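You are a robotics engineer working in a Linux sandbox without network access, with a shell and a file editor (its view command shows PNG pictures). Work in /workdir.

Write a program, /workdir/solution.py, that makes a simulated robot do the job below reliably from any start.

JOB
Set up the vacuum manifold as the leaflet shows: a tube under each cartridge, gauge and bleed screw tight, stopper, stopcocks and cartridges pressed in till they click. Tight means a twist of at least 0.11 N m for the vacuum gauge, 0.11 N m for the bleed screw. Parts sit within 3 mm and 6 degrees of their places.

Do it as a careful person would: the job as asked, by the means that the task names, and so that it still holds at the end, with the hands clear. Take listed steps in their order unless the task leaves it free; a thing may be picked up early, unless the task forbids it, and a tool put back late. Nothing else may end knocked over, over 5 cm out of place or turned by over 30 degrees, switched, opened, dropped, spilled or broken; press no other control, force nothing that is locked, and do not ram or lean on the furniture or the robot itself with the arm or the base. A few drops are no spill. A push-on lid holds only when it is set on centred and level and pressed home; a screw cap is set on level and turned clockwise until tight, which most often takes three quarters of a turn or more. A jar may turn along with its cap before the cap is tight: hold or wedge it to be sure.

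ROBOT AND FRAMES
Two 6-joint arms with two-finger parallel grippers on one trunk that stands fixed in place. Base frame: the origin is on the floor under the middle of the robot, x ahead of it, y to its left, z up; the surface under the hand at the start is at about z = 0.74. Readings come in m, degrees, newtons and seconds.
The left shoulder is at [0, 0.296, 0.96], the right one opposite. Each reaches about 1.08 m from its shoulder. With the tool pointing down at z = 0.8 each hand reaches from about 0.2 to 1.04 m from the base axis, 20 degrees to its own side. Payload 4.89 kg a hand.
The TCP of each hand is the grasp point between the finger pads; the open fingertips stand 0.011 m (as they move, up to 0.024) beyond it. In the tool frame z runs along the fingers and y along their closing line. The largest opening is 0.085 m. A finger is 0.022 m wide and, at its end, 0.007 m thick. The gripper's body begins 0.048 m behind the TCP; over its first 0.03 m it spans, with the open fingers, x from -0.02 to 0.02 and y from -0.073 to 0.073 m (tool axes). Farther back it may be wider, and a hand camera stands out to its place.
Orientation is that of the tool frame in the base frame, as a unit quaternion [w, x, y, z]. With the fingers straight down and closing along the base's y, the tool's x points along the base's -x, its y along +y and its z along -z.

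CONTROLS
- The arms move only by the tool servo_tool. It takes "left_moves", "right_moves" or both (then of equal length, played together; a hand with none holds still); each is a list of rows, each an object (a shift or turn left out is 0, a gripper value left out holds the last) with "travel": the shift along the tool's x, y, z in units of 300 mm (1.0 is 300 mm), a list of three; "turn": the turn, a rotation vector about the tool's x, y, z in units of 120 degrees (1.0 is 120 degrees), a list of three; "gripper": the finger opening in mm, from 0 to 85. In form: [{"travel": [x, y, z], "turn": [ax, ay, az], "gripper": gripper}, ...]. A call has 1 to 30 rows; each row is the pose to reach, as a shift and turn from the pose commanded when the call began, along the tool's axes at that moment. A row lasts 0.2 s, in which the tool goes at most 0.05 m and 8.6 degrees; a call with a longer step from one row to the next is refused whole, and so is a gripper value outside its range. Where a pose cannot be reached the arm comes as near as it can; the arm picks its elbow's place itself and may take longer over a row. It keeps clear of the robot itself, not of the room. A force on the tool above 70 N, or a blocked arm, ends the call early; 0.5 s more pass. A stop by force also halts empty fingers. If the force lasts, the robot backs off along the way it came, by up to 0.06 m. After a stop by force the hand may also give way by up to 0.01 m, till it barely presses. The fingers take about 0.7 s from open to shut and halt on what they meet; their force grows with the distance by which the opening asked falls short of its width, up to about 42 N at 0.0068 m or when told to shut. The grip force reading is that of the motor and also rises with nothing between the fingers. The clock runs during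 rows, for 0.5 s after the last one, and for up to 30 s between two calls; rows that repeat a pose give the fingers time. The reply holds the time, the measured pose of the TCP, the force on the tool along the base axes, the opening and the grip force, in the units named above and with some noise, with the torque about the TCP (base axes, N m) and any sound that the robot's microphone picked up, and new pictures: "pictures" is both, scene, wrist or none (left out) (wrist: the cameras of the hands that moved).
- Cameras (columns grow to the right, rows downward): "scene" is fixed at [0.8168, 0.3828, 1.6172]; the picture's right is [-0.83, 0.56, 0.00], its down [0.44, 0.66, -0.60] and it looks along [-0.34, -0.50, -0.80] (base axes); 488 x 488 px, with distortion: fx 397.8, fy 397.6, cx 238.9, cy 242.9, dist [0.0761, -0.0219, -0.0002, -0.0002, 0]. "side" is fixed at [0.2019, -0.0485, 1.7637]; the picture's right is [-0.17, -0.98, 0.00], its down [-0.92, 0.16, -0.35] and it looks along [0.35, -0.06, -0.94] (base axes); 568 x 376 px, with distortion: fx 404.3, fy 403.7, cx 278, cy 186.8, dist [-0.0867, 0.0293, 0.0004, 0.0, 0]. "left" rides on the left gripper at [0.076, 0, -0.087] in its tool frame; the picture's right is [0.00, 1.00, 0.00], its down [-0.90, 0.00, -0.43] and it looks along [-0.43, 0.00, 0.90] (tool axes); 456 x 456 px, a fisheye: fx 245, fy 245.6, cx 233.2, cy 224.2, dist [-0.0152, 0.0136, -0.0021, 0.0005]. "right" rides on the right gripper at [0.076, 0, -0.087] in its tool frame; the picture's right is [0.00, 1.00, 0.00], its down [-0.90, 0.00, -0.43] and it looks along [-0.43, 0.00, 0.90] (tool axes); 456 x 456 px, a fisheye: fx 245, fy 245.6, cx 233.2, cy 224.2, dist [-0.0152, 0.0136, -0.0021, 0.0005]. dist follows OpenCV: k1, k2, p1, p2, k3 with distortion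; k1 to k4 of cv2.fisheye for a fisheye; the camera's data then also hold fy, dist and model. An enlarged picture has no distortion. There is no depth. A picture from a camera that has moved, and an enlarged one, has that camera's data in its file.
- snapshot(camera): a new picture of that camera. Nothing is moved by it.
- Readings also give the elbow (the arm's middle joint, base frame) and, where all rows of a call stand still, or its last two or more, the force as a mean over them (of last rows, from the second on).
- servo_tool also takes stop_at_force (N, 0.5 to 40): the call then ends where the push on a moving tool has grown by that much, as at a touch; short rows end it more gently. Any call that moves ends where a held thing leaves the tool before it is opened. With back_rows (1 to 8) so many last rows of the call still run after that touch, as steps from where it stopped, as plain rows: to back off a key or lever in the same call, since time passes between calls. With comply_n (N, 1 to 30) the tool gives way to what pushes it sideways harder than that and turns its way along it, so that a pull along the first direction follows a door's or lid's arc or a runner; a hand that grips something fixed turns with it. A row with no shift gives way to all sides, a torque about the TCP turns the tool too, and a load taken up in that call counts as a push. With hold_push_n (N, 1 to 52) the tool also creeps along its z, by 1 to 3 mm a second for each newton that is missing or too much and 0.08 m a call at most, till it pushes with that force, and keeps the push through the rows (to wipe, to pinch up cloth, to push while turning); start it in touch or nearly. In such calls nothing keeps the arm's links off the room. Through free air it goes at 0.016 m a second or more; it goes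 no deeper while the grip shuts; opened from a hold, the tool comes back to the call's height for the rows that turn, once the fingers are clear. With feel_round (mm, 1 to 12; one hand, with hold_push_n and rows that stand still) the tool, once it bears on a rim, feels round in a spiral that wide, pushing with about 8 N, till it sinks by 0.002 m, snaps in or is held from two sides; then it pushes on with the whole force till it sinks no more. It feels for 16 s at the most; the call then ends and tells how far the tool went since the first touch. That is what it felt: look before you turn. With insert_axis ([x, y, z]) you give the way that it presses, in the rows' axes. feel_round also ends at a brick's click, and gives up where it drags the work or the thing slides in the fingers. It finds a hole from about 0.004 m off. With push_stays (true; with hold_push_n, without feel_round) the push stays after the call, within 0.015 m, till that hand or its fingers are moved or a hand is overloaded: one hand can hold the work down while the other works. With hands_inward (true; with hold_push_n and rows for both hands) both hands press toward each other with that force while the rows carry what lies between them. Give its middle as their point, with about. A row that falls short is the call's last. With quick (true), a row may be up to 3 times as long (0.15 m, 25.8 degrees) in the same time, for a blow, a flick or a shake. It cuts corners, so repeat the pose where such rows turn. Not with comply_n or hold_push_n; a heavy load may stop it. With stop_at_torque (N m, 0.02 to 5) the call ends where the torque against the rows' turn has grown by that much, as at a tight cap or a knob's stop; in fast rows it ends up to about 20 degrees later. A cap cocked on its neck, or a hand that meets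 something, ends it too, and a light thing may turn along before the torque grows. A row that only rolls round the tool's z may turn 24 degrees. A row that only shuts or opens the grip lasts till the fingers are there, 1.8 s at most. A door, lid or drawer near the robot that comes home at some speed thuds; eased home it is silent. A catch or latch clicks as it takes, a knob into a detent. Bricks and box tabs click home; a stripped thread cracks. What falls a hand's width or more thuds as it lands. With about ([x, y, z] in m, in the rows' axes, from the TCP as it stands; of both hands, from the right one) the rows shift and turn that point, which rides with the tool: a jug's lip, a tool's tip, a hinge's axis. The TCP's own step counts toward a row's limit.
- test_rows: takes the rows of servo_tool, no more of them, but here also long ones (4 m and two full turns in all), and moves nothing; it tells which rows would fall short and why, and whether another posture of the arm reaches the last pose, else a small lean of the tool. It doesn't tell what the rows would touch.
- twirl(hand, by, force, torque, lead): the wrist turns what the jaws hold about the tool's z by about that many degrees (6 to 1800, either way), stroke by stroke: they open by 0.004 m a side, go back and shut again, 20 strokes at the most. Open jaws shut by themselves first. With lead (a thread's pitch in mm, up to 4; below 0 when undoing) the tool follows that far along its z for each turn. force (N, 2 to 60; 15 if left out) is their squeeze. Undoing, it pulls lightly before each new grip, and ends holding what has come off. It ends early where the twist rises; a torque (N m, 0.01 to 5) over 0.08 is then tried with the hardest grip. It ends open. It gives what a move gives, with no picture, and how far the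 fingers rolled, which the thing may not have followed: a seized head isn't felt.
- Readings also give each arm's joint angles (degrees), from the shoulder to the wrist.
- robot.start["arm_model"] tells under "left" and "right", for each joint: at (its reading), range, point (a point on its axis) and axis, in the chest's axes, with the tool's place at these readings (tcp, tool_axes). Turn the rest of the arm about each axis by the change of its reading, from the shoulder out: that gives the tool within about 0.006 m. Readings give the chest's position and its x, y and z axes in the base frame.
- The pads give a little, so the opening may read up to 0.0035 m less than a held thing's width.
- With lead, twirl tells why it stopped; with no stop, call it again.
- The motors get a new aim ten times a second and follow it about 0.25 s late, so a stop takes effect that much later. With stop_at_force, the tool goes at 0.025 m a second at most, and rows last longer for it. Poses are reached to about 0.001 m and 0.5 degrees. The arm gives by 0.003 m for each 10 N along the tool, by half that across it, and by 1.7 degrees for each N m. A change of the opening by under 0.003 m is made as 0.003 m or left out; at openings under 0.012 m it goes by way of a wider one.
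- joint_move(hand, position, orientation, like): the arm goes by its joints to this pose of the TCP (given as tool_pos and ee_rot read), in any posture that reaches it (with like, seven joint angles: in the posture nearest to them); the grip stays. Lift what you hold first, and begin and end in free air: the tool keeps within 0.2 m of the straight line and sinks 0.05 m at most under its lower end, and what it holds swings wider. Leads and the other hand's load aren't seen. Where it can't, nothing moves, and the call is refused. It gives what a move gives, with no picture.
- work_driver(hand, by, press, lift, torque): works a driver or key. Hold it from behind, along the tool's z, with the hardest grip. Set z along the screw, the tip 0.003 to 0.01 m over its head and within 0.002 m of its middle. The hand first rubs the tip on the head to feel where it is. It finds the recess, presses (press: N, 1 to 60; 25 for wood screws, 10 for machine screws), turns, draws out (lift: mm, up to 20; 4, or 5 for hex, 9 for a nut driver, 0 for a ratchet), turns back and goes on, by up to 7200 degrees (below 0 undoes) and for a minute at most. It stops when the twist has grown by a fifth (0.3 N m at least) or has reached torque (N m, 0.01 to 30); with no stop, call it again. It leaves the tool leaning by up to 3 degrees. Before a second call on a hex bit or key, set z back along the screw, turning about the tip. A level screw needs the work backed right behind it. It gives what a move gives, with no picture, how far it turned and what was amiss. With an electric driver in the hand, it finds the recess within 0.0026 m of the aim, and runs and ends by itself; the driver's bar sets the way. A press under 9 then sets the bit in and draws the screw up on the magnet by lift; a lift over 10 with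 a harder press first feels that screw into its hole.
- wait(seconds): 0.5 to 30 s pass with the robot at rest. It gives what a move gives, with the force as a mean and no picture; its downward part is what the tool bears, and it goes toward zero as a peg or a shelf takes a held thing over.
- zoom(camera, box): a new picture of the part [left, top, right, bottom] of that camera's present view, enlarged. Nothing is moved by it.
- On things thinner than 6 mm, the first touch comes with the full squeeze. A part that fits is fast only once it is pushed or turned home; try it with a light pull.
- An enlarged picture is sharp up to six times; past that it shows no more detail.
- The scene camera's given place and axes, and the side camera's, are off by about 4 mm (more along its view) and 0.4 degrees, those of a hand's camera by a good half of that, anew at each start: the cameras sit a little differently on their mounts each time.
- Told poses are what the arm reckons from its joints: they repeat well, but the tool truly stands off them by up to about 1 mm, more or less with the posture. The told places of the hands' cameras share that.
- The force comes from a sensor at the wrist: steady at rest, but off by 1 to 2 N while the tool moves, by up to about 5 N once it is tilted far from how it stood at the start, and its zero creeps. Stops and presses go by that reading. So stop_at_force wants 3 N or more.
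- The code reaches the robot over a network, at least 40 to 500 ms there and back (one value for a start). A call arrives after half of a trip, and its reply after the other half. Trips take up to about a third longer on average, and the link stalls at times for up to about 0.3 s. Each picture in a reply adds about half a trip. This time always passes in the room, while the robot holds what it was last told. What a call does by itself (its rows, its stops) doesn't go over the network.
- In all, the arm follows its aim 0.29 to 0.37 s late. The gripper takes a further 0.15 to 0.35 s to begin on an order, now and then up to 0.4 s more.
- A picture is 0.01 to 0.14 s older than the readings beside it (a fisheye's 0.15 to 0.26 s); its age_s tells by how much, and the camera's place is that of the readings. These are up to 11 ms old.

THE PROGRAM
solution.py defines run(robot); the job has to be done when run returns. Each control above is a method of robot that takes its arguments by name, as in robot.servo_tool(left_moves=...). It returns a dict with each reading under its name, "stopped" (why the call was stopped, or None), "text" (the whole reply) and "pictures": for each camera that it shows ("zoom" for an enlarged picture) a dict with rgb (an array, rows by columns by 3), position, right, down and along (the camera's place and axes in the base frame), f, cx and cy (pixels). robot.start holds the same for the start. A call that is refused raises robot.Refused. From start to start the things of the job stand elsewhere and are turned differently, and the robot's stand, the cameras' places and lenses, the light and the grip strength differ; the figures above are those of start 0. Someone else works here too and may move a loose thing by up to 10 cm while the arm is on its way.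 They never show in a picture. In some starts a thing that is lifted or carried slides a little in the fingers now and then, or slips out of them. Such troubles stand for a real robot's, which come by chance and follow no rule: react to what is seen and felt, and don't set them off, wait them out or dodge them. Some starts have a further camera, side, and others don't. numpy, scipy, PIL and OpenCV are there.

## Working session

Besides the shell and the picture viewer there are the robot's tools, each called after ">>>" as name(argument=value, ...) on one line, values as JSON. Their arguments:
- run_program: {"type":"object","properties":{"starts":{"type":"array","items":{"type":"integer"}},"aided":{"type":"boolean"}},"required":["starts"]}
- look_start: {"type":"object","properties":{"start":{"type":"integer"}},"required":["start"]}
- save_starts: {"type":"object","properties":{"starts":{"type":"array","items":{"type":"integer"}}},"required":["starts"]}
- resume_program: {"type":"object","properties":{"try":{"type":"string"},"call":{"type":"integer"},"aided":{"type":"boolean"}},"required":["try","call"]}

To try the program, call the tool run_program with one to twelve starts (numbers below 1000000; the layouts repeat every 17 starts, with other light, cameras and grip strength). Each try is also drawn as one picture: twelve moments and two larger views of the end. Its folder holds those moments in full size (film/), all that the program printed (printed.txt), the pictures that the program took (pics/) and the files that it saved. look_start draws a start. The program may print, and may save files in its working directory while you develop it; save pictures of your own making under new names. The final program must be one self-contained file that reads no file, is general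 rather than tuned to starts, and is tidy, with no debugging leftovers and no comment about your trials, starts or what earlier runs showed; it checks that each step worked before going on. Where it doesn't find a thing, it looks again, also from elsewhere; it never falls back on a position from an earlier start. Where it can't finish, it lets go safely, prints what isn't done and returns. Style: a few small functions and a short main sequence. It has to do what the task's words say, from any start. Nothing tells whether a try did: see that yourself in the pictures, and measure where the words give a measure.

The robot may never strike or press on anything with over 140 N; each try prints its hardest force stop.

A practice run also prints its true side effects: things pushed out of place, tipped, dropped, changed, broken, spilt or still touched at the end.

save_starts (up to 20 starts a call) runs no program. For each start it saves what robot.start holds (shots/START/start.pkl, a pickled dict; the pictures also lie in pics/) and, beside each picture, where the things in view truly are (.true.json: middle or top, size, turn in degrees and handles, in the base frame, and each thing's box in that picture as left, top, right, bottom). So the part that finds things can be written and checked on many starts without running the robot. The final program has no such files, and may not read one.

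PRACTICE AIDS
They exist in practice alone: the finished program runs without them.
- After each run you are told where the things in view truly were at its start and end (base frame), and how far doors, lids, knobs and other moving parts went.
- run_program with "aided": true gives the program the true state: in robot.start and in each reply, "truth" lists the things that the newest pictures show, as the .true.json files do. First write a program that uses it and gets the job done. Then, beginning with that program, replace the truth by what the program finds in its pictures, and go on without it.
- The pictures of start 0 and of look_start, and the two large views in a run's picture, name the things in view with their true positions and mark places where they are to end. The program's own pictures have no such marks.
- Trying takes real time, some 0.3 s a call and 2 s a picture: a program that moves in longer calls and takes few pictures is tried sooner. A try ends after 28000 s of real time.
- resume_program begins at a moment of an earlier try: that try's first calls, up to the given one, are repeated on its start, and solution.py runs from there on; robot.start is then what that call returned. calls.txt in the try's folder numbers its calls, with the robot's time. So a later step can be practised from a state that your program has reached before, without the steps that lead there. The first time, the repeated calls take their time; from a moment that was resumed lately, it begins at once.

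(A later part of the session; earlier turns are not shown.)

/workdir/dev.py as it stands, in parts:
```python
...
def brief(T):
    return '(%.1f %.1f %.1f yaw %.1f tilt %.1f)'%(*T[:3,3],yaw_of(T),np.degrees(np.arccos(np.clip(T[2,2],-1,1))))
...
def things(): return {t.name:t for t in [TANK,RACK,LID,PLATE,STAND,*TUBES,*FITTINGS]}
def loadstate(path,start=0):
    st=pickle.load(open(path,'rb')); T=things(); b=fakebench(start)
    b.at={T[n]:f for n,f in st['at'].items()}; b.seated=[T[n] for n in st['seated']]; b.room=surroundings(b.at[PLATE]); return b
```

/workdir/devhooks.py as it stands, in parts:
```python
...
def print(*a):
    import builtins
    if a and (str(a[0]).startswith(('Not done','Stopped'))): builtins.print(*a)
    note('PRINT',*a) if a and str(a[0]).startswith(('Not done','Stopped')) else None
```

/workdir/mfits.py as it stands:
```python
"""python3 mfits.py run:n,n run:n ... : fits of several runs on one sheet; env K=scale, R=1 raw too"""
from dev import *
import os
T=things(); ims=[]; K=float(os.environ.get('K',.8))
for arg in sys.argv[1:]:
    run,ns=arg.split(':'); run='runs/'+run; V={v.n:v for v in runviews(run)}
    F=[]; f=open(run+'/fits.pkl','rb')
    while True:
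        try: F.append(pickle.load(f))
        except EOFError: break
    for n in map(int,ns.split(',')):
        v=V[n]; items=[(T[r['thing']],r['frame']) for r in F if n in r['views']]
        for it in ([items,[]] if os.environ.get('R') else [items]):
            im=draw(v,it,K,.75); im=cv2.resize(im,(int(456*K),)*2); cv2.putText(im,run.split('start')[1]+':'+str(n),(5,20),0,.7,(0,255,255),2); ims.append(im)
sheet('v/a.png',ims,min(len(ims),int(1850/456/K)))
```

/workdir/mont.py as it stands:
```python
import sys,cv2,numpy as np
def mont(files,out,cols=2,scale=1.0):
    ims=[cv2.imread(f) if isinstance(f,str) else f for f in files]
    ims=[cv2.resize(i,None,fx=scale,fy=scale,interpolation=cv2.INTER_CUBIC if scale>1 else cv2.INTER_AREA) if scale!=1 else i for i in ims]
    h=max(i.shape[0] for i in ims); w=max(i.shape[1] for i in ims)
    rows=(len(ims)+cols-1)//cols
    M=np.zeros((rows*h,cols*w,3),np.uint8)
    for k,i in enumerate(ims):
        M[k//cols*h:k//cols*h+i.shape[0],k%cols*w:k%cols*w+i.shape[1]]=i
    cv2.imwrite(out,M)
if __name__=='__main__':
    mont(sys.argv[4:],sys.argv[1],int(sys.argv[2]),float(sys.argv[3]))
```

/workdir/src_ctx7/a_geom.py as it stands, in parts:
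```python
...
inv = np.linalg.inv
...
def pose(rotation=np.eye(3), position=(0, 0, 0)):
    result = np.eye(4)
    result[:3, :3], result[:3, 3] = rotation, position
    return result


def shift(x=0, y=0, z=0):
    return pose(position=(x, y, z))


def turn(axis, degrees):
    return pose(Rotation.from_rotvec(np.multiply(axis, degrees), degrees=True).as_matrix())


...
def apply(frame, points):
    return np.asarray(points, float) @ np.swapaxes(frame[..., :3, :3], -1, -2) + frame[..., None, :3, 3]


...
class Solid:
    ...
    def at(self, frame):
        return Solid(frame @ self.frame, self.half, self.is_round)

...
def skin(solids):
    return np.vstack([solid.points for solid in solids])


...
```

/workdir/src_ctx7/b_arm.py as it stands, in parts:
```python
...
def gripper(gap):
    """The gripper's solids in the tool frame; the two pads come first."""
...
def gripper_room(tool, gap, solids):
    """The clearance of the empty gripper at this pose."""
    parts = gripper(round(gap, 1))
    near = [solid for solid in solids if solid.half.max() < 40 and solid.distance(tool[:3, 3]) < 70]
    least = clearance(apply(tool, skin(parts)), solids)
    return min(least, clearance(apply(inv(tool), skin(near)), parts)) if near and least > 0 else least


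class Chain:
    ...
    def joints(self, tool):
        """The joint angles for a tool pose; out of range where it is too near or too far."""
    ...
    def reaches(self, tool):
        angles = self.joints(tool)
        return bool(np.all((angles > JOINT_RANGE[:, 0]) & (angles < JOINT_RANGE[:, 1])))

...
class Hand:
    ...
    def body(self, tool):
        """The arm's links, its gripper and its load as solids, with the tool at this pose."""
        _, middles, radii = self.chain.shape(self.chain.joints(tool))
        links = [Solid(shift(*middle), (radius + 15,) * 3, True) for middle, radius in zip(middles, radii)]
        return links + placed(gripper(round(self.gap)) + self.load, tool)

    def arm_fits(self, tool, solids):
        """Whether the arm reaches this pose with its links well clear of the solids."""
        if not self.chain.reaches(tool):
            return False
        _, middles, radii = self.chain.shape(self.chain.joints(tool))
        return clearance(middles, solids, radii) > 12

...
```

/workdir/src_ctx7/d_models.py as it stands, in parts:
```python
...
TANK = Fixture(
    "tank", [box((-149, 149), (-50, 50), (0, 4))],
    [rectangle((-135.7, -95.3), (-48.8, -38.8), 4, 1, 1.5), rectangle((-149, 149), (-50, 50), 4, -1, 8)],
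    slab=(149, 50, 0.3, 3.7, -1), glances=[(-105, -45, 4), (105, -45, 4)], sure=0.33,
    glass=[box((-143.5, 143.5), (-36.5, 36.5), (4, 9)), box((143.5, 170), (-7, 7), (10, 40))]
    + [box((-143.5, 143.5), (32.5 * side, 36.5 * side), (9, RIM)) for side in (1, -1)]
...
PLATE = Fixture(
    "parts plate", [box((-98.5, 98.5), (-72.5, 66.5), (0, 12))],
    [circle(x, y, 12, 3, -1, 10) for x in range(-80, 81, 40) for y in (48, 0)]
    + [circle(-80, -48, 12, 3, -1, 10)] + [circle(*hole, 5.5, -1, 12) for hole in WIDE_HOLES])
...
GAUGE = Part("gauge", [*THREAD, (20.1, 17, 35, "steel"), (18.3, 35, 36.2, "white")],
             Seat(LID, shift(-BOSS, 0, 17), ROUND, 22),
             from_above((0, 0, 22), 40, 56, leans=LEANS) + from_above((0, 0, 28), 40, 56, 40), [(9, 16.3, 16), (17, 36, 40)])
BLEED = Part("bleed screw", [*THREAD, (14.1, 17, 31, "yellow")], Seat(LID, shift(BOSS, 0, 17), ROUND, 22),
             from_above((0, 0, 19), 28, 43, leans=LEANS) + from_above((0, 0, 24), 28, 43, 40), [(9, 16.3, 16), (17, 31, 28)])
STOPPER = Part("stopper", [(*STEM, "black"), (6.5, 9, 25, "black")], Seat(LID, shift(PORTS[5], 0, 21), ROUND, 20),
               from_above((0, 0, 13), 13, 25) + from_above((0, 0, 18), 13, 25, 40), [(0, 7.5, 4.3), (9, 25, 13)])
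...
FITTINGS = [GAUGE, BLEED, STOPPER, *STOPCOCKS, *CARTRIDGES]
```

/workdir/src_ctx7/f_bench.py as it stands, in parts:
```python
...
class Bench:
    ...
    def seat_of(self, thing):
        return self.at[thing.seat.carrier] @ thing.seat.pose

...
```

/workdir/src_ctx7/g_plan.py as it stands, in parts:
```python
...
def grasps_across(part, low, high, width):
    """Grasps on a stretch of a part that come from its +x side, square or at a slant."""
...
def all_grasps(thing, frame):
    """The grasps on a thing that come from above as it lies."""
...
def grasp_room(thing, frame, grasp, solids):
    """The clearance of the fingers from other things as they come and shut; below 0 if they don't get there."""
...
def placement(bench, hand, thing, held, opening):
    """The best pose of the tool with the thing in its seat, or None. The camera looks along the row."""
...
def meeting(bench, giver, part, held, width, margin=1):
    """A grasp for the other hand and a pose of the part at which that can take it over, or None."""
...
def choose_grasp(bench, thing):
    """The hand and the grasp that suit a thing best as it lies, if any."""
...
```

```bash
cd /workdir && cat > t_pass.py <<'EOF'
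from dev import *
import sys,time,dev
b=loadstate('runs/028_start15/state_stopper.pkl',15)
print('tank',brief(b.at[TANK]),'plate',brief(b.at[PLATE]))
for part in (STOPPER,BLEED,GAUGE):
    for yaw in (35,-55,125,215):
        lowr=max(s[0] for s in part.sections)
        fr=shift(657,-293,740+lowr)@turn(Z,yaw)@turn(Y,90)
        b.at[part]=fr
        G=[g for g in all_grasps(part,fr)]
        P=[g for g in G if g.use=='pass']
        t=time.time(); h,g=choose_grasp(b,part)
        print(part.name,yaw,len(G),len(P),h and h.name,g and (g.use,g.width,brief(fr@g.pose)),'%.1fs'%(time.time()-t))
    del b.at[part]
for g in grasps_across(STOPPER,*STOPPER.holds[0])+grasps_across(STOPPER,*STOPPER.holds[1]):
    print(g.use,g.width,np.round(g.pose[:3,3],1),np.round(g.pose[:3,2],2),'%.1f'%g.cost)
EOF
python3 t_pass.py | head -70
```

```text
tank (817.6 -9.9 740.9 yaw -88.7 tilt 0.0) plate (834.9 -303.5 740.0 yaw 0.1 tilt 0.0)
stopper 35 1722 234 left ('pass', 4.3, '(651.6 -291.4 767.2 yaw -145.0 tilt 168.0)') 9.8s
stopper -55 1722 234 right ('shift', 13, '(665.0 -304.5 765.2 yaw 125.0 tilt 180.0)') 18.7s
stopper 125 1722 234 left ('pass', 4.3, '(657.1 -293.2 767.2 yaw 125.0 tilt 165.0)') 9.4s
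stopper 215 1722 234 left ('pass', 4.3, '(657.3 -287.4 767.2 yaw -145.0 tilt 168.0)') 9.4s
bleed screw 35 1282 150 right ('shift', 28, '(673.4 -281.5 766.7 yaw -145.0 tilt 180.0)') 1.1s
bleed screw -55 1282 150 right ('shift', 28, '(668.5 -309.4 766.7 yaw 125.0 tilt 180.0)') 0.9s
bleed screw 125 1282 150 right ('shift', 28, '(641.7 -271.1 766.7 yaw 125.0 tilt 180.0)') 0.7s
bleed screw 215 1282 150 right ('shift', 28, '(635.1 -308.3 766.7 yaw -145.0 tilt 180.0)') 0.9s
gauge 35 1530 150 right ('pass', 16, '(648.8 -296.2 769.8 yaw -133.3 tilt 133.8)') 1.1s
gauge -55 1530 150 right ('pass', 16, '(652.1 -286.0 770.0 yaw 125.0 tilt 135.0)') 1.3s
gauge 125 1530 150 right ('shift', 40, '(640.9 -270.1 771.5 yaw 125.0 tilt 180.0)') 1.4s
gauge 215 1530 150 right ('pass', 16, '(664.0 -288.1 770.0 yaw -145.0 tilt 135.0)') 1.1s
pass 4.3 [ 8.   0.  -5.3] [-0.  0. -1.] 22.3
shift 4.3 [ 8.   0.  25.2] [-0.  0. -1.] 23.1
pass 4.3 [ 6.5  0.  -5.3] [-0.  0. -1.] 19.0
shift 4.3 [ 6.5  0.  25.2] [-0.  0. -1.] 19.8
pass 4.3 [ 5.5  0.  -5.3] [-0.  0. -1.] 17.8
shift 4.3 [ 5.5  0.  25.2] [-0.  0. -1.] 18.6
pass 4.3 [ 4.   0.  -5.3] [-0.  0. -1.] 16.6
shift 4.3 [ 4.   0.  25.2] [-0.  0. -1.] 17.4
pass 4.3 [ 0.   0.  -5.3] [-0.  0. -1.] 16.1
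shift 4.3 [ 0.   0.  25.2] [-0.  0. -1.] 16.9
pass 4.3 [-4.   0.  -5.3] [-0.  0. -1.] 16.1
shift 4.3 [-4.   0.  25.2] [-0.  0. -1.] 16.9
pass 4.3 [ 5.9  0.  -7.8] [-0.26  0.   -0.97] 16.8
pass 4.3 [ 1.9  0.  -7.8] [-0.26  0.   -0.97] 16.7
shift 4.3 [11.4  0.  22.6] [-0.87  0.   -0.5 ] 18.0
pass 4.3 [23.2  0.   0.3] [-0.97  0.   -0.26] 25.1
pass 4.3 [21.7  0.   0. ] [-0.97  0.   -0.26] 21.4
pass 4.3 [20.7  0.  -0.2] [-0.97  0.   -0.26] 20.2
pass 4.3 [19.2  0.  -0.8] [-0.97  0.   -0.26] 19.4
shift 4.3 [19.2  0.  17.9] [-0.97  0.   -0.26] 18.5
pass 4.3 [15.2  0.  -1.8] [-0.97  0.   -0.26] 18.9
shift 4.3 [15.2  0.  17.9] [-0.97  0.   -0.26] 17.7
pass 4.3 [11.2  0.  -2.8] [-0.97  0.   -0.26] 18.9
shift 4.3 [11.2  0.  17.4] [-0.97  0.   -0.26] 18.4
pass 4.3 [21.2  0.  -3.5] [-1.  0.  0.] 22.3
shift 4.3 [21.2  0.  12. ] [-1.  0.  0.] 23.1
pass 4.3 [19.7  0.  -3.5] [-1.  0.  0.] 19.0
shift 4.3 [19.7  0.  12. ] [-1.  0.  0.] 19.8
pass 4.3 [18.7  0.  -3.5] [-1.  0.  0.] 17.8
shift 4.3 [18.7  0.  12. ] [-1.  0.  0.] 18.6
pass 4.3 [17.2  0.  -3.5] [-1.  0.  0.] 16.6
shift 4.3 [17.2  0.  12. ] [-1.  0.  0.] 17.4
pass 4.3 [13.2  0.  -3.5] [-1.  0.  0.] 16.1
shift 4.3 [13.2  0.  12. ] [-1.  0.  0.] 16.9
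pass 4.3 [ 9.2  0.  -3.5] [-1.  0.  0.] 16.1
shift 4.3 [ 9.2  0.  12. ] [-1.  0.  0.] 16.9
pass 4.3 [19.2  0.  -9.4] [-0.97  0.    0.26] 17.4
pass 4.3 [15.2  0.  -9.4] [-0.97  0.    0.26] 16.7
pass 4.3 [11.2  0.  -8.9] [-0.97  0.    0.26] 17.2
pass 4.3 [ 11.4   0.  -14.1] [-0.87  0.    0.5 ] 16.9
pass 4.3 [  9.9   0.  -17.4] [-0.71  0.    0.71] 18.2
pass 4.3 [ 13.9   0.  -15.8] [-0.26  0.    0.97] 25.1
pass 4.3 [ 12.4   0.  -16.1] [-0.26  0.    0.97] 21.4
pass 4.3 [ 11.4   0.  -16.3] [-0.26  0.    0.97] 20.2
pass 4.3 [  9.9   0.  -16.9] [-0.26  0.    0.97] 19.4
pass 4.3 [  5.9   0.  -17.9] [-0.26  0.    0.97] 18.9
shift 4.3 [ 5.9  0.  16.3] [-0.26  0.    0.97] 18.0
pass 4.3 [  1.9   0.  -18.7] [-0.26  0.    0.97] 18.5
shift 4.3 [ 1.9  0.  16.3] [-0.26  0.    0.97] 17.7
pass 4.3 [  8.    0.  -16.7] [0. 0. 1.] 22.3
shift 4.3 [ 8.   0.  13.8] [0. 0. 1.] 23.1
pass 4.3 [  6.5   0.  -16.7] [0. 0. 1.] 19.0
shift 4.3 [ 6.5  0.  13.8] [0. 0. 1.] 19.8
pass 4.3 [  5.5   0.  -16.7] [0. 0. 1.] 17.8
shift 4.3 [ 5.5  0.  13.8] [0. 0. 1.] 18.6
pass 4.3 [  4.    0.  -16.7] [0. 0. 1.] 16.6
shift 4.3 [ 4.   0.  13.8] [0. 0. 1.] 17.4Exception ignored on flushing sys.stdout:
BrokenPipeError: [Errno 32] Broken pipe
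```

```bash
cd /workdir && cat > t_pass.py <<'EOF'
from dev import *
import sys,time,dev
T=things()
for S in (9,10,11,12,13,14,15,16,18,19,20,21):
    try: b=loadstate(f'runs/028_start{S}/state_gauge.pkl',S)
    except Exception as e: continue
    out=[]
    for part in FITTINGS:
        s=''
        for h in b.hands:
            ok=sum(placement(b,h,part,inv(g.pose),g.opening) is not None for g in part.tops[:1]+part.tops[-1:])
            s+=h.name[0] if ok else '-'
        out.append(s)
        b.at[part]=b.seat_of(part)
    print(S,brief(b.at[TANK]),' '.join(out))
EOF
python3 t_pass.py
```

```text
10 (715.5 -38.6 740.1 yaw -89.8 tilt 0.0) lr lr lr lr lr lr lr lr lr lr lr lr lr
11 (670.7 -82.5 741.9 yaw -92.1 tilt 0.0) lr lr lr lr lr lr lr lr lr lr lr lr lr
12 (703.0 -48.0 741.6 yaw -88.8 tilt 0.0) lr lr lr lr lr lr lr lr lr lr lr lr lr
13 (713.8 -39.1 740.4 yaw -90.0 tilt 0.0) lr lr lr lr lr lr lr lr lr lr lr lr lr
14 (724.2 -23.0 741.9 yaw -89.3 tilt 0.0) lr lr lr lr lr lr lr lr lr lr lr lr lr
15 (818.3 -11.8 741.2 yaw -88.2 tilt 0.0) l- -r -r lr lr lr lr -r lr lr lr lr lr
16 (615.0 -39.6 740.8 yaw -90.1 tilt 0.0) lr lr lr lr lr lr lr lr lr lr lr lr lr
18 (631.8 -20.3 739.8 yaw -90.2 tilt 0.0) lr lr lr lr lr lr lr lr lr lr lr lr lr
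19 (662.6 -91.4 742.1 yaw -90.3 tilt 0.0) lr lr lr lr lr lr lr lr lr lr lr lr lr
20 (706.9 -33.7 740.7 yaw -88.7 tilt 0.0) lr lr lr lr lr lr lr lr lr lr lr lr lr
21 (592.5 -12.1 741.0 yaw -93.2 tilt 0.0) lr lr lr lr lr lr lr lr lr lr lr lr lr
```

```bash
cd /workdir && cat > t_pass.py <<'EOF'
from dev import *
import sys,time,dev
b=loadstate('runs/028_start15/state_stopper.pkl',15)
print({t.name:brief(f) for t,f in b.at.items() if t in FITTINGS})
part=STOPPER
fr=shift(657,-293,746.5)@turn(Z,-55)@turn(Y,90); b.at[part]=fr
solids=b.solids(without=part,level=739.5)
L=b.hands[0]
n=0
for g in all_grasps(part,fr):
    tool=fr@g.pose
    if g.use!='pass': continue
    if apply(tool, skin(gripper(round(g.width, 1))[:4]))[:, 2].min() > 740.8 and L.chain.reaches(tool):
        r=grasp_room(part,fr,g,solids[1:]); fits=L.arm_fits(tool,solids+L.other.body(L.other.park))
        if r>1:
            print(brief(tool),g.width,'%.1f'%r,fits,gripper_room(tool,g.opening,solids[:1]), fits and meeting(b,L,part,inv(g.pose),g.width) is not None); n+=1
            if n>14: break
EOF
python3 t_pass.py
```

```text
{'stopper': '(925.4 -447.0 746.5 yaw -72.8 tilt 90.0)', 'green cartridge': '(856.0 -393.3 747.6 yaw -3.3 tilt 87.7)', 'yellow cartridge': '(944.1 -332.9 747.0 yaw 86.6 tilt 87.4)', 'purple stopcock': '(875.7 -475.1 746.5 yaw -129.6 tilt 90.0)', 'red stopcock': '(687.6 -253.5 746.7 yaw 99.5 tilt 90.1)', 'purple cartridge': '(1051.2 -124.2 744.8 yaw 160.2 tilt 86.0)', 'blue stopcock': '(739.7 -143.0 746.7 yaw -71.1 tilt 90.0)', 'green stopcock': '(997.9 59.4 740.1 yaw 133.6 tilt 0.3)', 'yellow stopcock': '(667.5 -117.8 746.5 yaw 177.0 tilt 90.0)', 'red cartridge': '(560.4 -272.8 745.3 yaw 22.0 tilt 86.2)', 'blue cartridge': '(632.9 -121.5 748.5 yaw 154.5 tilt 87.6)', 'gauge': '(815.2 108.7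 847.4 yaw -88.8 tilt 0.0)', 'bleed screw': '(820.1 -129.3 847.4 yaw -88.8 tilt 0.0)'}
```

```bash
cd /workdir && cat > t_pass.py <<'EOF'
from dev import *
import sys,time,dev
b=loadstate('runs/028_start15/state_stopper.pkl',15)
part=STOPPER
fr=shift(657,-293,746.5)@turn(Z,-55)@turn(Y,90); b.at[part]=fr
solids=b.solids(without=part,level=739.5)
L=b.hands[0]
n=0
for g in all_grasps(part,fr):
    tool=fr@g.pose
    if g.use!='pass': continue
    if apply(tool, skin(gripper(round(g.width, 1))[:4]))[:, 2].min() > 740.8 and abs(tool[2,2])>.95:
        r=grasp_room(part,fr,g,solids[1:]); fits=L.arm_fits(tool,solids+L.other.body(L.other.park))
        print(brief(tool),g.width,'%.1f'%r,L.chain.joints(tool).round(),fits,'%.1f'%gripper_room(tool,g.opening,solids[:1]), fits and r>1 and meeting(b,L,part,inv(g.pose),g.width) is not None); n+=1
        if n>14: break
EOF
python3 t_pass.py
```

```text
(657.2 -293.2 769.7 yaw -55.0 tilt 165.0) 4.3 27.5 [ 43.  86.   0.  71.  93. 168.] False 3.9 False
(657.0 -293.0 768.2 yaw -55.0 tilt 165.0) 4.3 27.2 [ 43.  86.   0.  71.  93. 168.] False 2.4 False
(656.9 -292.8 767.2 yaw -55.0 tilt 165.0) 4.3 27.0 [ 43.  86.   0.  71.  93. 168.] False 1.4 False
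(655.0 -290.1 767.7 yaw -55.0 tilt 180.0) 4.3 26.8 [ 42.  87.   0.  87.  90. 167.] False 3.9 False
(655.0 -290.1 766.2 yaw -55.0 tilt 180.0) 4.3 26.7 [ 42.  87.   0.  87.  90. 167.] False 2.4 False
(655.0 -290.1 765.2 yaw -55.0 tilt 180.0) 4.3 26.7 [ 42.  87.   0.  87.  90. 167.] False 1.4 False
(658.6 -287.6 767.2 yaw -55.0 tilt 168.0) 4.3 23.3 [ 38.  87.   0.  83.  79. 163.] False 1.1 False
(651.4 -292.7 767.2 yaw -55.0 tilt 168.0) 4.3 28.4 [ 45.  83.   9.  94. 102. 170.] False 1.1 False
(657.2 -293.2 769.7 yaw 125.0 tilt 165.0) 4.3 27.5 [ 43.  86.   0.  71.  93. -12.] False 3.9 False
(657.0 -293.0 768.2 yaw 125.0 tilt 165.0) 4.3 27.2 [ 43.  86.   0.  71.  93. -12.] False 2.4 False
(656.9 -292.8 767.2 yaw 125.0 tilt 165.0) 4.3 27.0 [ 43.  86.   0.  71.  93. -12.] False 1.4 False
(655.0 -290.1 767.7 yaw 125.0 tilt 180.0) 4.3 26.8 [ 42.  87.   0.  87.  90. -13.] False 3.9 False
(655.0 -290.1 766.2 yaw 125.0 tilt 180.0) 4.3 26.7 [ 42.  87.   0.  87.  90. -13.] False 2.4 False
(655.0 -290.1 765.2 yaw 125.0 tilt 180.0) 4.3 26.7 [ 42.  87.   0.  87.  90. -13.] False 1.4 False
(658.6 -287.6 767.2 yaw 125.0 tilt 168.0) 4.3 23.3 [ 38.  87.   0.  83.  79. -17.] False 1.1 False
```

```bash
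cd /workdir && for s in 10 11 12 13 14 15 16 18 19 20 21; do echo -n "S$s: "; grep -E "^## (touch|felt|twirled) (gauge|bleed)" runs/028_start$s/log.txt | sed -E 's/## //; s/bleed screw/B/; s/gauge/G/; s/d\[.*//' | tr '\n' ';' | cut -c1-330; echo; done; ./lg 028_start10 "===== bleed" 45 260 | tail -28
```

```text
S10: touch G 4.55;twirled G True 2.55;touch G -0.01;twirled G True 0.19;touch B 5.90;twirled B False 3.30;touch B 1.92;twirled B True 1.32;

S11: touch G 10.03;felt G 3.93 ;twirled G True 1.63;

S12: touch G 3.75;twirled G True 2.95;touch G 0.46;twirled G True 0.56;touch B 6.05;twirled B False 2.05;touch B -0.06;twirled B True -0.56;

S13: touch G 3.32;twirled G True 2.72;touch G -0.23;twirled G True -0.03;touch B 6.96;felt B 7.36 ;touch B 1.67;twirled B False -4.63;

S14: touch G 3.10;twirled G True 1.00;touch B 6.36;twirled B False 2.76;touch B 1.25;twirled B True 1.15;

S15: touch G 3.69;twirled G False 18.39;touch G 1.60;twirled G True 0.50;touch B 6.28;twirled B False 2.88;touch B 0.81;twirled B True 0.31;

S16: touch G 3.33;twirled G True 1.43;touch B 6.88;felt B 6.68 ;touch B 6.82;felt B 6.92 ;touch B 6.93;felt B 7.23 ;touch B 6.71;felt B 6.81 ;touch B 5.92;twirled B False 0.92;

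S18: touch G 4.59;twirled G True 3.39;touch G 1.41;twirled G True 1.51;touch B 6.50;felt B 6.40 ;twirled B False 2.80;touch B 0.93;twirled B True -0.17;

S19: touch G 4.02;twirled G True 4.22;touch G -0.30;twirled G True -0.20;touch B 6.07;twirled B False 2.77;touch B 0.43;twirled B True 0.13;

S20: touch G 4.08;twirled G True 2.88;touch G 1.82;twirled G True 1.82;touch B 6.04;twirled B False 1.54;touch B 0.74;twirled B True 0.44;

S21: touch G 6.60;felt G 2.20 ;twirled G True 1.70;touch B 6.15;twirled B False 3.15;touch B 1.38;twirled B True 1.38;

256 601.1s r n16 saf=5 -> (715.8 -158.5 896.3 90.2 179.6) gap 27.5 F[ 0. -0.5 0.3] STOP 9 force |
## touch bleed screw 5.90
257 665.2s r twirl hand=right by=1440 force=25 torque=0.17 lead=1.5 -> (715.1 -158.3 895.2 40.2 179.4) gap 41.3 F[ 0. 0. -0.5] fingers rolled: 950.0 | strokes: 6
258 731.2s r twirl hand=right by=1440 force=25 torque=0.17 lead=1.5 -> (714.1 -160.1 893.7 40.2 179.1) gap 41.3 F[-0.4 -0.5 -0.8] fingers rolled: 900.0 | strokes: 6
## twirled bleed screw False 3.30
259 732.3s r n2 -> (714.1 -160.1 893.7 40.2 179.1) gap 44.0 F[ 0. 0.1 -0.9] 
260 734.4s r n7 -> (713.3 -159.1 958.4 40.2 179.1) gap 44.0 F[-0.8 0. -1.4] 
## TROUBLE the bleed screw is not tight
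## plan bleed screw right seat w 28 room 14.31 (716.0 -158.5 895.5 45.2 179.7)
261 735.9s r n3 -> (716.3 -158.3 939.8 45.2 179.8) gap 53.1 F[-0.6 0.3 -0.3] 
263 737.6s r n5 -> (751.8 -192.9 955.2 45.2 179.8) gap 53.1 F[-0.1 0.1 -0.3] 
## measure bleed screw 0.67 0.66 0.67 0.65 (715.2 -159.6 848.9 -89.9 0.3) was (715.8 -158.4 852.8 -89.8 0.3)
## plan bleed screw right seat w 28 room 10.96 (715.4 -159.6 891.5 45.1 179.7)
265 739.8s r n5 -> (715.6 -159.2 936.3 45.2 179.8) gap 43.2 F[ 0.1 -0.5 -0.5] 
266 742.1s r n8 saf=8 -> (715.7 -159.5 899.4 45.2 179.8) gap 43.2 F[-0.5 -0.5 -0.3] 
267 743.9s r n6 saf=6 -> (715.8 -159.4 891.0 45.2 179.8) gap 43.2 F[-0.9 -0.1 -0.3] 
268 745.6s r n2 -> (715.7 -159.3 891.1 45.2 179.8) gap 25.9 F[-1.1 0. -0.3] 
269 746.8s r n3 -> (715.7 -159.3 891.1 45.2 179.8) gap 25.9 F[-1.2 -0.1 -0.4] 
270 748.2s r n7 saf=5 -> (715.7 -159.3 891.1 45.2 179.8) gap 25.9 F[-0.6 -0.2 -0.3] STOP 4 force |
## touch bleed screw 1.92
271 785.9s r twirl hand=right by=1440 force=25 torque=0.17 lead=1.5 -> (715.0 -159.4 890.5 125.4 179.9) gap 39.2 F[ 0.2 0.1 -0.2] the twist at the wrist rose to the torque asked for fingers rolled: 322.0 | strokes: 4 | stopped: the twist at the wrist rose to t
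## twirled bleed screw True 1.32
272 786.9s r n2 -> (715.0 -159.4 890.5 125.4 179.9) gap 43.2 F[-0.1 0. -0.6] 
273 789.0s r n7 -> (714.8 -159.5 955.5 125.4 179.9) gap 43.2 F[-0.5 0. -1.2] 
## ===== stopper call 273 t 789.00
## plan stopper right seat w 13 room 5.39 (687.4 -426.8 772.3 100.7 143.6)
274 791.9s r n10 -> (678.1 -401.3 808.9 100.6 143.7) gap 35.2 F[-0.5 0. -1.9] 
276 793.8s r n5 -> (724.1 -381.6 824.5 100.6 143.7) gap 35.2 F[-1. -0.5 -2.9] 
```

```bash
cd /workdir && ./cx 028_start15 "twirled gauge False" 4 3 | cut -c1-250; grep -h "twirl" runs/028_start15/log.txt | head -3 | cut -c1-500; ./cx 028_start16 "bleed screw slipped" 8 1 | cut -c1-170
```

```text
230 551.5s r n2 -> (814.8 100.1 894.3 -88.0 165.3) gap 56.0 F[-0.8 0. -0.2] 
231 553.0s r n5 saf=6 -> (813.5 104.1 895.3 -88.1 175.9) gap 56.0 F[-0.2 0.2 0. ] right hand out of reach, approached as far as the arm can: row 3 (row 3: joint 3 at its 
232 616.9s r twirl hand=right by=1440 force=25 torque=0.17 lead=1.5 -> (813.0 102.8 903.7 -148.9 175.7) gap 58.4 F[-0.5 0.1 -0.1] fingers rolled: 359.0 | strokes: 9
233 642.8s r twirl hand=right by=1440 force=25 torque=0.17 lead=1.5 -> (805.2 101.2 910.0 162.7 176.3) gap 0.0 F[-0.7 0.2 0.4] the grip shut on nothing fingers rolled: 80
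## twirled gauge False 18.39
234 644.5s r n2 -> (805.1 101.4 909.7 162.7 176.2) gap 56.8 F[-0.7 -0.5 -0.3] 
235 646.1s r n7 -> (803.6 97.3 947.8 162.7 176.0) gap 56.8 F[-0.6 -0.1 -0.7] right hand out of reach, approached as far as the arm can: row 4 (row 4: joint 3 at its end (
## TROUBLE the gauge is not tight
--
232 616.9s r twirl hand=right by=1440 force=25 torque=0.17 lead=1.5 -> (813.0 102.8 903.7 yaw -148.9 tilt 175.7) gap 58.4 F[-0.5  0.1 -0.1] T[-0.02 -0.07 -0.01]  head pan, tilt: [-10.8, 41.0] | fingers rolled: 359.0 | strokes: 9
233 642.8s r twirl hand=right by=1440 force=25 torque=0.17 lead=1.5 -> (805.2 101.2 910.0 yaw 162.7 tilt 176.3) gap 0.0 F[-0.7  0.2  0.4] T[ 0.   -0.1  -0.02] the grip shut on nothing head pan, tilt: [-10.8, 41.0] | fingers rolled: 80.0 | strokes: 2 | stopped: the grip shut on nothing
## twirled gauge False 18.39
## measure bleed screw 0.69 0.70 0.70 0.70 (406.5 -259.7 746.2 -0.0 0.1) was (406.5 -262.1 740.0 0.0 0.1)
## plan bleed screw right seat w 28 room 48.65 (406.5 -259.7 788.8 180.0 179.9)
310 633.8s r n4 -> (406.5 -258.9 832.4 179.8 179.8) gap 42.8 F[-0.3 0.4 0.4] 
311 636.1s r n8 saf=8 -> (406.6 -258.8 796.1 179.8 179.9) gap 42.8 F[0.2 0.9 0.4] 
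312 638.0s r n6 saf=6 -> (406.9 -259.8 787.9 179.8 179.8) gap 42.8 F[-0.2 1.1 0.7] 
313 639.7s r n2 -> (406.9 -259.8 788.1 179.8 179.8) gap 26.7 F[-0.4 1. 1.4] 
314 641.0s r n3 -> (406.6 -259.5 802.5 179.8 179.8) gap 26.7 F[ 0.4 -0.2 -0.4] 
315 641.5s r n6 -> (406.5 -259.5 804.2 179.8 179.8) gap 0.0 F[ 0.5 -0.3 -0.3] STOP 1 (right hand): the held thing left the tool; STOP 1 (right hand): the held thing left 
## TROUBLE the bleed screw slipped from the fingers
316 643.5s r n6 -> (475.7 -259.3 948.1 179.8 176.2) gap 84.8 F[ 0.3 0.2 -0.7] 
--
## measure bleed screw 0.53 0.60 0.51 0.45 (610.9 -162.3 856.0 -44.4 0.2) was (614.5 -158.1 853.3 -44.9 0.2)
## plan bleed screw right seat w 28 room 17.78 (610.9 -162.1 898.6 -179.4 179.8)
427 979.4s r n5 -> (611.4 -162.9 943.3 -179.7 179.6) gap 43.3 F[0.2 0.8 1. ] 
428 981.7s r n8 saf=8 -> (611.9 -162.7 907.1 -179.7 179.6) gap 42.8 F[-0.4 0.1 1.8] 
429 983.8s r n7 saf=6 -> (611.4 -162.4 898.7 -179.2 179.6) gap 42.8 F[-0.1 0.4 1.5] 
430 985.5s r n2 -> (611.0 -158.8 899.4 -179.0 179.6) gap 27.2 F[-0.9 10.9 2. ] 
431 986.8s r n3 -> (611.4 -162.9 912.3 -179.2 179.4) gap 26.0 F[-0.3 -0.7 -2.9] 
432 987.9s r n5 -> (611.8 -162.1 958.0 -179.2 179.7) gap 0.0 F[-0.8 0.5 0.6] STOP 4 (right hand): the held thing left the tool; STOP 4 (right hand): the held thing left t
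## TROUBLE the bleed screw slipped from the fingers
## plan bleed screw right seat w 28 room 7.86 (614.5 -157.3 890.0 -179.6 179.3)
--
```

```bash
cd /workdir && for s in 10 11 12 14 15 18 19 20 21; do echo -n "S$s: "; grep -E "^## (touch|felt|pressed|pressed top) [a-z]+ cartridge" runs/028_start$s/log.txt | sed -E 's/## //; s/ cartridge//; s/touch ([a-z])[a-z]*/t\1/; s/pressed top [a-z]+/TOP/; s/pressed [a-z]+/p/; s/True/SNAP/; s/ False//' | tr '\n' ';' | cut -c1-900; echo; done
```

```text
S10: tr 6.21;p 18 0.21 SNAP;ty 6.10;p 18 -0.30 SNAP;tg 9.60;tg 8.50;tg 9.50;tg 9.10;tg 9.40;tg 8.70;tg 9.20;tg 7.10;p 18 0.00 SNAP;tb 6.81;p 18 0.31 SNAP;tp 7.46;p 18 -1.44 SNAP;

S11: tr 7.95;p 18 7.75;p 26 7.95;TOP -4.93;tr 5.35;p 18 -0.75 SNAP;ty 2.12;p 18 1.62;p 26 1.12;TOP 0.95;ty 9.71;ty 9.61;ty 9.51;ty 7.41;p 18 0.21 SNAP;tg 9.25;tg 9.55;tg 9.05;tg 9.35;tg 7.15;p 18 -0.25 SNAP;tb 11.48;tb 11.68;tb 8.58;tb 9.48;tb 12.08;tb 11.78;tb 11.68;tb 11.78;tb 7.98;p 18 5.68;p 26 1.18 SNAP;tp 9.07;tp 9.27;tp 9.07;tp 7.57;p 18 0.07 SNAP;

S12: tr 7.31;p 18 0.11 SNAP;ty 6.89;p 18 -0.11 SNAP;tg 5.40;p 18 -0.60 SNAP;tb 6.12;p 18 0.22 SNAP;

S14: tr 7.16;p 18 -0.04 SNAP;ty 9.61;ty 7.01;p 18 -0.09 SNAP;tg 7.49;p 18 7.39;p 26 7.39;TOP 9.64;tb 7.42;p 18 0.22 SNAP;tp 5.86;p 18 -1.84 SNAP;

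S15: tr 6.98;p 18 -0.02 SNAP;ty 6.14;p 18 -0.36 SNAP;tg 5.94;p 18 0.04 SNAP;tb 7.77;p 18 7.47;p 26 7.37;TOP 10.44;tp 5.50;p 18 -0.40 SNAP;

S18: tr 6.30;p 18 -0.40 SNAP;ty 4.81;p 18 -1.59 SNAP;tg 6.43;p 18 0.13 SNAP;tp 4.80;p 18 -1.40 SNAP;

S19: tr 7.96;p 18 7.66;p 26 7.56;TOP -5.21;tr 5.84;p 18 -0.26 SNAP;ty 6.69;p 18 -0.41 SNAP;tg 7.20;p 18 0.20 SNAP;tb 5.82;p 18 -0.28 SNAP;tp 9.36;tp 6.46;p 18 0.06 SNAP;

S20: tr 6.16;p 18 0.16 SNAP;ty 5.81;p 18 -0.89 SNAP;tg 7.22;p 18 7.12;p 26 7.02;TOP 9.85;tb -5.54;p 18 -25.94;p 26 -30.74;TOP -5.21;tp 6.21;p 18 0.11 SNAP;

S21: tr 6.66;p 18 0.16 SNAP;ty 6.19;p 18 -0.11 SNAP;tg 5.82;p 18 -0.08 SNAP;tb 6.27;p 18 0.27 SNAP;tp 5.33;p 18 -0.47 SNAP;
```

```bash
cd /workdir && for p in "11 red" "14 green" "15 blue" "19 red" "20 green"; do set -- $p; T=1 ./lg 028_start$1 "" 100000 190 | grep -B7 -A2 -m1 -E "pressed $2 cartridge 18 7" | grep -v "^## carrier"| sed -E 's/insert_axis=\[[^]]*\]//' | cut -c1-150; echo; done
```

```text
778 1934.1s l n12 -> (666.4 -25.2 956.6 -106.1 134.8) gap 15.2 F[-1. 2.2 -1.3] T[-0.05 -0.12 -0.16] 
## held red cartridge 0.48 d[-0.0 -0.4 -0.9 | 0.3 -0.0 -0.2] gap 15.20
782 1938.2s l n3 -> (669.2 -21.4 949.0 -106.6 134.8) gap 15.2 F[-1.4 2.2 -1.4] T[-0.06 -0.16 -0.2 ] 
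783 1940.6s l n15 saf=6 -> (669.0 -21.8 943.6 -106.6 134.8) gap 15.2 F[-1.5 2.6 0.1] T[-0.1 -0.2 -0.24] STOP 7 force |
## touch red cartridge 7.95
784 1943.4s l n8 hold_push_n=18  -> (669.1 -22.2 943.4 -106.5 134.4) gap 15.2 F[-4.1 3.7 17.5] T[ 0.06 -0.03 -0.19
## pressed red cartridge 18 7.75 False
785 1946.1s l n8 hold_push_n=26  -> (669.6 -22.8 943.6 -106.5 134.1) gap 15.2 F[-5.4 4.8 28. ] T[ 0.24 0.04 -0.17] 
## pressed red cartridge 26 7.95 False

639 1451.8s l n22 -> (723.5 -19.3 957.2 -103.6 135.0) gap 15.6 F[ 0.4 -2.5 0. ] T[0.21 0.01 0.03] 
## held green cartridge 0.55 d[-0.0 -0.1 2.4 | -0.4 -0.1 0.4] gap 15.60
643 1453.8s l n3 -> (721.8 -20.2 951.3 -103.2 135.0) gap 15.6 F[ 0. -2.4 0. ] T[ 0.21 -0.04 0.02] 
644 1456.0s l n15 saf=6 -> (721.6 -21.2 945.7 -103.2 134.8) gap 15.6 F[ 0.2 -2.4 0.8] T[0.23 0. 0.03] STOP 8 force |
## touch green cartridge 7.49
645 1458.3s l n8 hold_push_n=18  -> (721.6 -21.5 945.6 -103.3 134.6) gap 15.6 F[-2.4 -2.3 17.2] T[0.39 0.15 0.08] 
## pressed green cartridge 18 7.39 False
646 1460.6s l n8 hold_push_n=26  -> (721.4 -21.7 945.6 -102.8 134.2) gap 15.6 F[-1.8 -1.7 26.5] T[0.52 0.01 0.02] 
## pressed green cartridge 26 7.39 False

832 2409.5s r n24 -> (814.0 -41.5 958.2 -104.2 134.7) gap 15.6 F[-1. 0. -0.6] T[ 0.03 -0.16 -0.09] 
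## held blue cartridge 0.39 d[-0.0 -0.1 1.3 | 0.2 -0.0 -0.1] gap 15.60
836 2411.6s r n3 -> (814.0 -42.8 952.3 -103.7 134.8) gap 15.6 F[-1.4 0.2 -0.2] T[-0.02 -0.18 -0.13] 
837 2413.9s r n15 saf=6 -> (813.6 -43.3 946.5 -103.7 134.8) gap 15.6 F[-1.1 0.4 0.4] T[ 0.05 -0.17 -0.09] STOP 9 force |
## touch blue cartridge 7.77
838 2416.3s r n8 hold_push_n=18  -> (813.4 -43.8 946.2 -103.2 134.1) gap 15.6 F[-3.5 -1.3 17.7] T[ 0.21 -0.1 -0.08]
## pressed blue cartridge 18 7.47 False
839 2418.7s r n8 hold_push_n=26  -> (813.7 -44.1 946.1 -102.9 133.4) gap 15.6 F[-3.5 -0.1 26. ] T[ 0.43 -0.13 -0.08
## pressed blue cartridge 26 7.37 False

761 1971.5s l n13 -> (662.0 -32.6 955.3 -104.8 134.7) gap 15.7 F[1.2 0.7 1.2] T[-0.2 0.15 0.1 ] 
## held red cartridge 0.52 d[-0.0 0.1 -0.5 | -0.1 -0.0 0.1] gap 15.70
765 1973.2s l n3 -> (662.5 -31.7 948.5 -104.8 134.7) gap 15.7 F[0.9 0.6 1.1] T[-0.16 0.12 0.08] 
766 1975.3s l n15 saf=6 -> (662.5 -31.6 943.4 -104.8 134.7) gap 15.7 F[0.6 0.6 1.7] T[-0.19 0.08 0.03] STOP 7 force |
## touch red cartridge 7.96
767 1977.5s l n8 hold_push_n=18  -> (662.1 -32.1 943.1 -104.7 134.2) gap 15.7 F[-0.7 2.6 17.7] T[0.1 0.13 0.07] 
## pressed red cartridge 18 7.66 False
768 1979.8s l n8 hold_push_n=26  -> (662.1 -32.3 943.0 -104.6 134.1) gap 15.7 F[-2. 2.4 26.6] T[0.11 0.2 0.08] 
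## pressed red cartridge 26 7.56 False

931 2429.1s l n23 -> (705.9 -30.8 955.9 -103.2 135.0) gap 15.6 F[-2.7 -2.5 -1. ] T[ 0.39 -0.23 -0.19] 
## held green cartridge 0.59 d[0.0 0.1 2.4 | -0.1 0.0 0.1] gap 15.60
935 2432.6s l n3 -> (705.8 -32.9 950.0 -103.2 135.1) gap 15.6 F[-3. -2.1 -0.3] T[ 0.29 -0.25 -0.24] 
936 2435.2s l n14 saf=6 -> (705.5 -32.7 944.4 -103.2 135.0) gap 15.6 F[-2.9 -1.5 0.1] T[ 0.27 -0.25 -0.24] STOP 8 force |
## touch green cartridge 7.22
937 2437.8s l n8 hold_push_n=18  -> (705.1 -32.7 944.3 -102.6 135.0) gap 15.6 F[-3.3 -1.3 17.2] T[ 0.52 -0.22 -0.
## pressed green cartridge 18 7.12 False
938 2440.4s l n8 hold_push_n=26  -> (705.0 -33.0 944.2 -102.5 134.7) gap 15.6 F[-3.9 -1.1 25.5] T[ 0.66 -0.25 -0.19]
## pressed green cartridge 26 7.02 False
```

```bash
cd /workdir && ./cx 028_start10 "pressed (red stopcock|red cartridge|stopper)" 2 4 | sed -E 's/insert_axis=\[[^]]*\]//' | cut -c1-150; ./cx 028_start12 "pressed stopper 26" 2 4 | sed -E 's/insert_axis=\[[^]]*\]//' | cut -c1-150
```

```text
## felt stopper -0.60 d[0.0 0.3 0.6 | -0.1 -0.4 0.1]
309 847.8s l n8 hold_push_n=18  -> (715.0 -111.4 886.6 -90.2 179.5) gap 12.8 F[-4.1 2.7 18.1] 
## pressed stopper 18 -1.70 True
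310 849.7s l n2 -> (714.9 -111.3 886.6 -90.2 179.5) gap 25.6 F[-0.5 -0.3 -0.5] 
311 851.8s l n7 -> (714.6 -111.9 942.0 -90.2 179.5) gap 25.6 F[-0.6 -0.2 -0.8] 
## seated stopper 0.81 d[0.1 0.8 -0.5 | -0.1 0.0 0.0]
## ===== red stopcock call 312 t 851.80
--
## touch red stopcock 0.75
345 912.1s l n8 hold_push_n=18  -> (712.2 28.5 891.0 -90.6 179.8) gap 20.0 F[-3.9 4.5 17. ]
## pressed red stopcock 18 -0.75 True
346 914.0s l n2 -> (712.1 28.6 891.1 -90.6 179.8) gap 31.7 F[-0.5 -0.2 -0.6] 
347 916.1s l n7 -> (712.0 27.4 946.8 -90.6 179.8) gap 31.7 F[-0.5 0.1 -1. ] 
## seated red stopcock 0.75 d[-0.6 -0.2 0.4 | 0.3 0.0 -0.1]
## ===== yellow stopcock call 348 t 916.10
--
## touch red cartridge 6.21
539 1252.7s l n8 hold_push_n=18  -> (713.5 17.0 937.1 -105.6 134.5) gap 15.7 F[-3.1 0.9 17.4] h
## pressed red cartridge 18 0.21 True
540 1254.7s l n2 -> (713.4 17.0 937.2 -105.6 134.4) gap 29.1 F[-0.8 -0.5 0.6] 
541 1256.8s l n7 -> (702.5 -27.1 974.4 -105.5 134.9) gap 29.1 F[-0.3 -0.4 0.5] 
## seated red cartridge 0.64 d[0.1 0.3 0.2 | -0.0 -0.2 -0.0]
## ===== yellow cartridge call 542 t 1256.80
--
## pressed stopper 18 0.37 False
333 890.7s l n8 hold_push_n=26  -> (706.5 -115.8 887.9 -88.6 179.9) gap 12.8 F[-4.6 3.6 24.
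## pressed stopper 26 -0.53 True
334 893.0s l n2 -> (706.8 -115.9 887.9 -88.6 179.9) gap 25.2 F[ 0.3 0.1 -0.3] 
335 895.1s l n7 -> (706.9 -115.5 938.2 -88.5 179.7) gap 25.6 F[-0.2 -0.6 -1.1] 
## seated stopper 0.77 d[0.4 -0.6 -0.4 | 0.1 0.0 -0.0]
## ===== red stopcock call 336 t 895.10
--
```

```bash
cd /workdir && Z=1 ./lg 028_start19 "===== stopper" 400 130 | grep -B3 -E "^## (measure|drag|plan) stopper|=====" | grep -E "zoom|^## (measure|drag|plan|==)" | head -70 | cut -c1-135
```

```text
## ===== stopper call 264 t 725.40
## plan stopper right seat w 13 room 15.12 (783.1 -171.8 777.2 135.0 179.9)
266 zoom r f=1042
268 zoom r f=1068
## measure stopper 0.13 0.12 0.21 0.23 (775.6 -212.4 745.8 93.4 90.0) was (783.0 -171.8 740.0 -0.0 0.1)
282 zoom r f=258
## plan stopper right shift w 13 room 2.36 (771.9 -435.4 778.2 -37.8 175.4)
284 zoom r f=1049
286 zoom r f=1075
## measure stopper 0.31 0.34 0.26 0.26 (780.3 -443.2 746.0 149.8 40.4) was (778.6 -440.6 740.5 147.9 40.4)
308 zoom l f=865
310 zoom l f=892
## measure stopper 0.00 0.00 0.00 0.00 (600.8 180.2 740.1 0.0 0.2) was (600.8 180.2 740.1 0.0 0.2)
326 zoom l f=855
328 zoom l f=879
## measure stopper 0.00 0.00 0.00 0.00 (600.8 180.5 740.1 -0.0 0.1) was (600.8 180.5 740.1 -0.0 0.1)
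344 zoom l f=855
346 zoom l f=881
## measure stopper 0.00 0.00 0.00 0.00 (600.7 180.4 740.1 -0.0 0.1) was (600.7 180.4 740.1 -0.0 0.1)
373 zoom r f=258
375 zoom r f=258
## plan stopper right seat w 13 room 2.32 (445.8 -159.8 780.7 -179.5 159.9)
377 zoom r f=1072
379 zoom r f=1104
## measure stopper 0.28 0.27 0.22 0.18 (439.1 -145.3 744.1 -57.1 20.1) was (442.8 -145.7 741.0 -75.0 20.1)
393 zoom r f=258
## plan stopper right seat w 13 room 1.28 (745.2 -422.8 777.0 118.0 145.8)
395 zoom r f=1062
397 zoom r f=1107
## measure stopper 0.31 0.25 0.54 0.53 (780.6 -442.5 747.1 159.4 89.9) was (762.5 -439.1 742.1 135.9 34.2)
## drag stopper right (764.9 -435.8 775.6 180.0 180.0) [-109.21 -13.18 0. ]
404 zoom r f=855
406 zoom r f=879
## measure stopper 0.15 0.15 0.22 0.20 (638.1 -428.1 750.8 159.3 90.0) was (672.0 -455.3 747.1 159.4 89.9)
420 zoom r f=870
422 zoom r f=895
## measure stopper 0.65 0.65 0.65 0.65 (780.1 -448.7 747.0 -26.5 90.0) was (777.4 -450.2 746.6 -29.6 90.0)
## drag stopper right (764.9 -441.2 775.5 -0.0 180.0) [-109.73 -7.64 0. ]
429 zoom r f=841
431 zoom r f=877
## measure stopper 0.11 0.12 0.20 0.20 (651.6 -429.2 747.7 -142.2 90.0) was (671.5 -456.5 747.0 -26.5 90.0)
445 zoom r f=855
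447 zoom r f=878
## measure stopper 0.66 0.66 0.66 0.66 (777.0 -456.6 747.0 -15.0 90.0) was (775.8 -455.1 746.6 -154.8 90.0)
## drag stopper right (764.7 -447.5 777.8 -0.0 160.0) [-107.36 -23.94 0. ]
## plan stopper right pass w 4.30 room 3.07 (671.3 -480.9 767.7 -32.4 165.0)
455 zoom r f=1006
457 zoom r f=1058
## measure stopper 0.20 0.20 0.24 0.15 (631.7 -493.8 755.3 179.9 174.8) was (671.1 -480.8 747.0 -15.0 90.0)
467 zoom r f=256
469 zoom r f=256
## plan stopper right shift w 13 room 3.56 (759.5 -452.6 765.2 -43.0 180.0)
471 zoom r f=987
473 zoom r f=1023
## measure stopper 0.61 0.58 0.21 0.20 (771.4 -466.0 747.2 -42.3 92.6) was (772.3 -464.6 746.5 -53.5 90.0)
## plan stopper right shift w 13 room 4.84 (757.8 -453.7 765.1 -42.0 177.4)
## plan stopper right pass w 4.30 room 22.89 (805.4 -141.5 765.2 48.0 180.0)
486 zoom r f=1031
488 zoom r f=1076
## measure stopper 0.64 0.58 0.65 0.58 (803.6 -144.4 748.0 47.9 93.2) was (803.0 -144.1 746.5 -42.0 90.0)
## plan stopper right pass w 4.30 room 23.01 (805.2 -142.6 766.9 48.1 176.8)
522 zoom l f=1052
## ===== red stopcock call 522 t 1513.10
570 zoom l f=967
## ===== yellow stopcock call 570 t 1610.60
```

```bash
cd /workdir && K=1 python3 mfits.py 028_start19:266,284,308,377,395,404,420,445 && ./lg 028_start19 "drag stopper" 9 170
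```

```text
## drag stopper right (764.9 -435.8 775.6 180.0 180.0) [-109.21 -13.18 0. ]
398 1161.1s r n12 -> (764.9 -435.7 820.8 179.9 179.9) gap 0.0 F[ 0.4 0.5 -0.1] 
399 1162.5s r n4 -> (765.0 -435.6 788.0 179.9 179.8) gap 0.0 F[-0.5 0.1 0.4] 
400 1165.1s r n16 saf=4 -> (764.9 -435.4 778.2 179.9 179.8) gap 0.0 F[ 0.1 -0.2 1.2] STOP 10 force |
401 1170.8s r n25 hold_push_n=5 insert_axis=[-0.001997994006017982, 0.002001993994018018, 0.9999960000120002] -> (656.4 -448.6 764.9 179.9 179.9) gap 0.0 F[3.8 0.9 6. ] 
402 1173.0s r n8 -> (655.2 -449.1 822.8 179.9 179.8) gap 0.0 F[-0.4 -0.3 0.1] 
403 1176.2s r n7 -> (719.9 -415.9 823.4 -149.9 175.9) gap 85.3 F[ 0.1 -0.1 0.1] 
405 1177.9s r n5 -> (695.9 -372.5 838.3 -149.8 175.9) gap 85.3 F[-0.2 -0.1 0.1] 
## measure stopper 0.15 0.15 0.22 0.20 (638.1 -428.1 750.8 159.3 90.0) was (672.0 -455.3 747.1 159.4 89.9)
```

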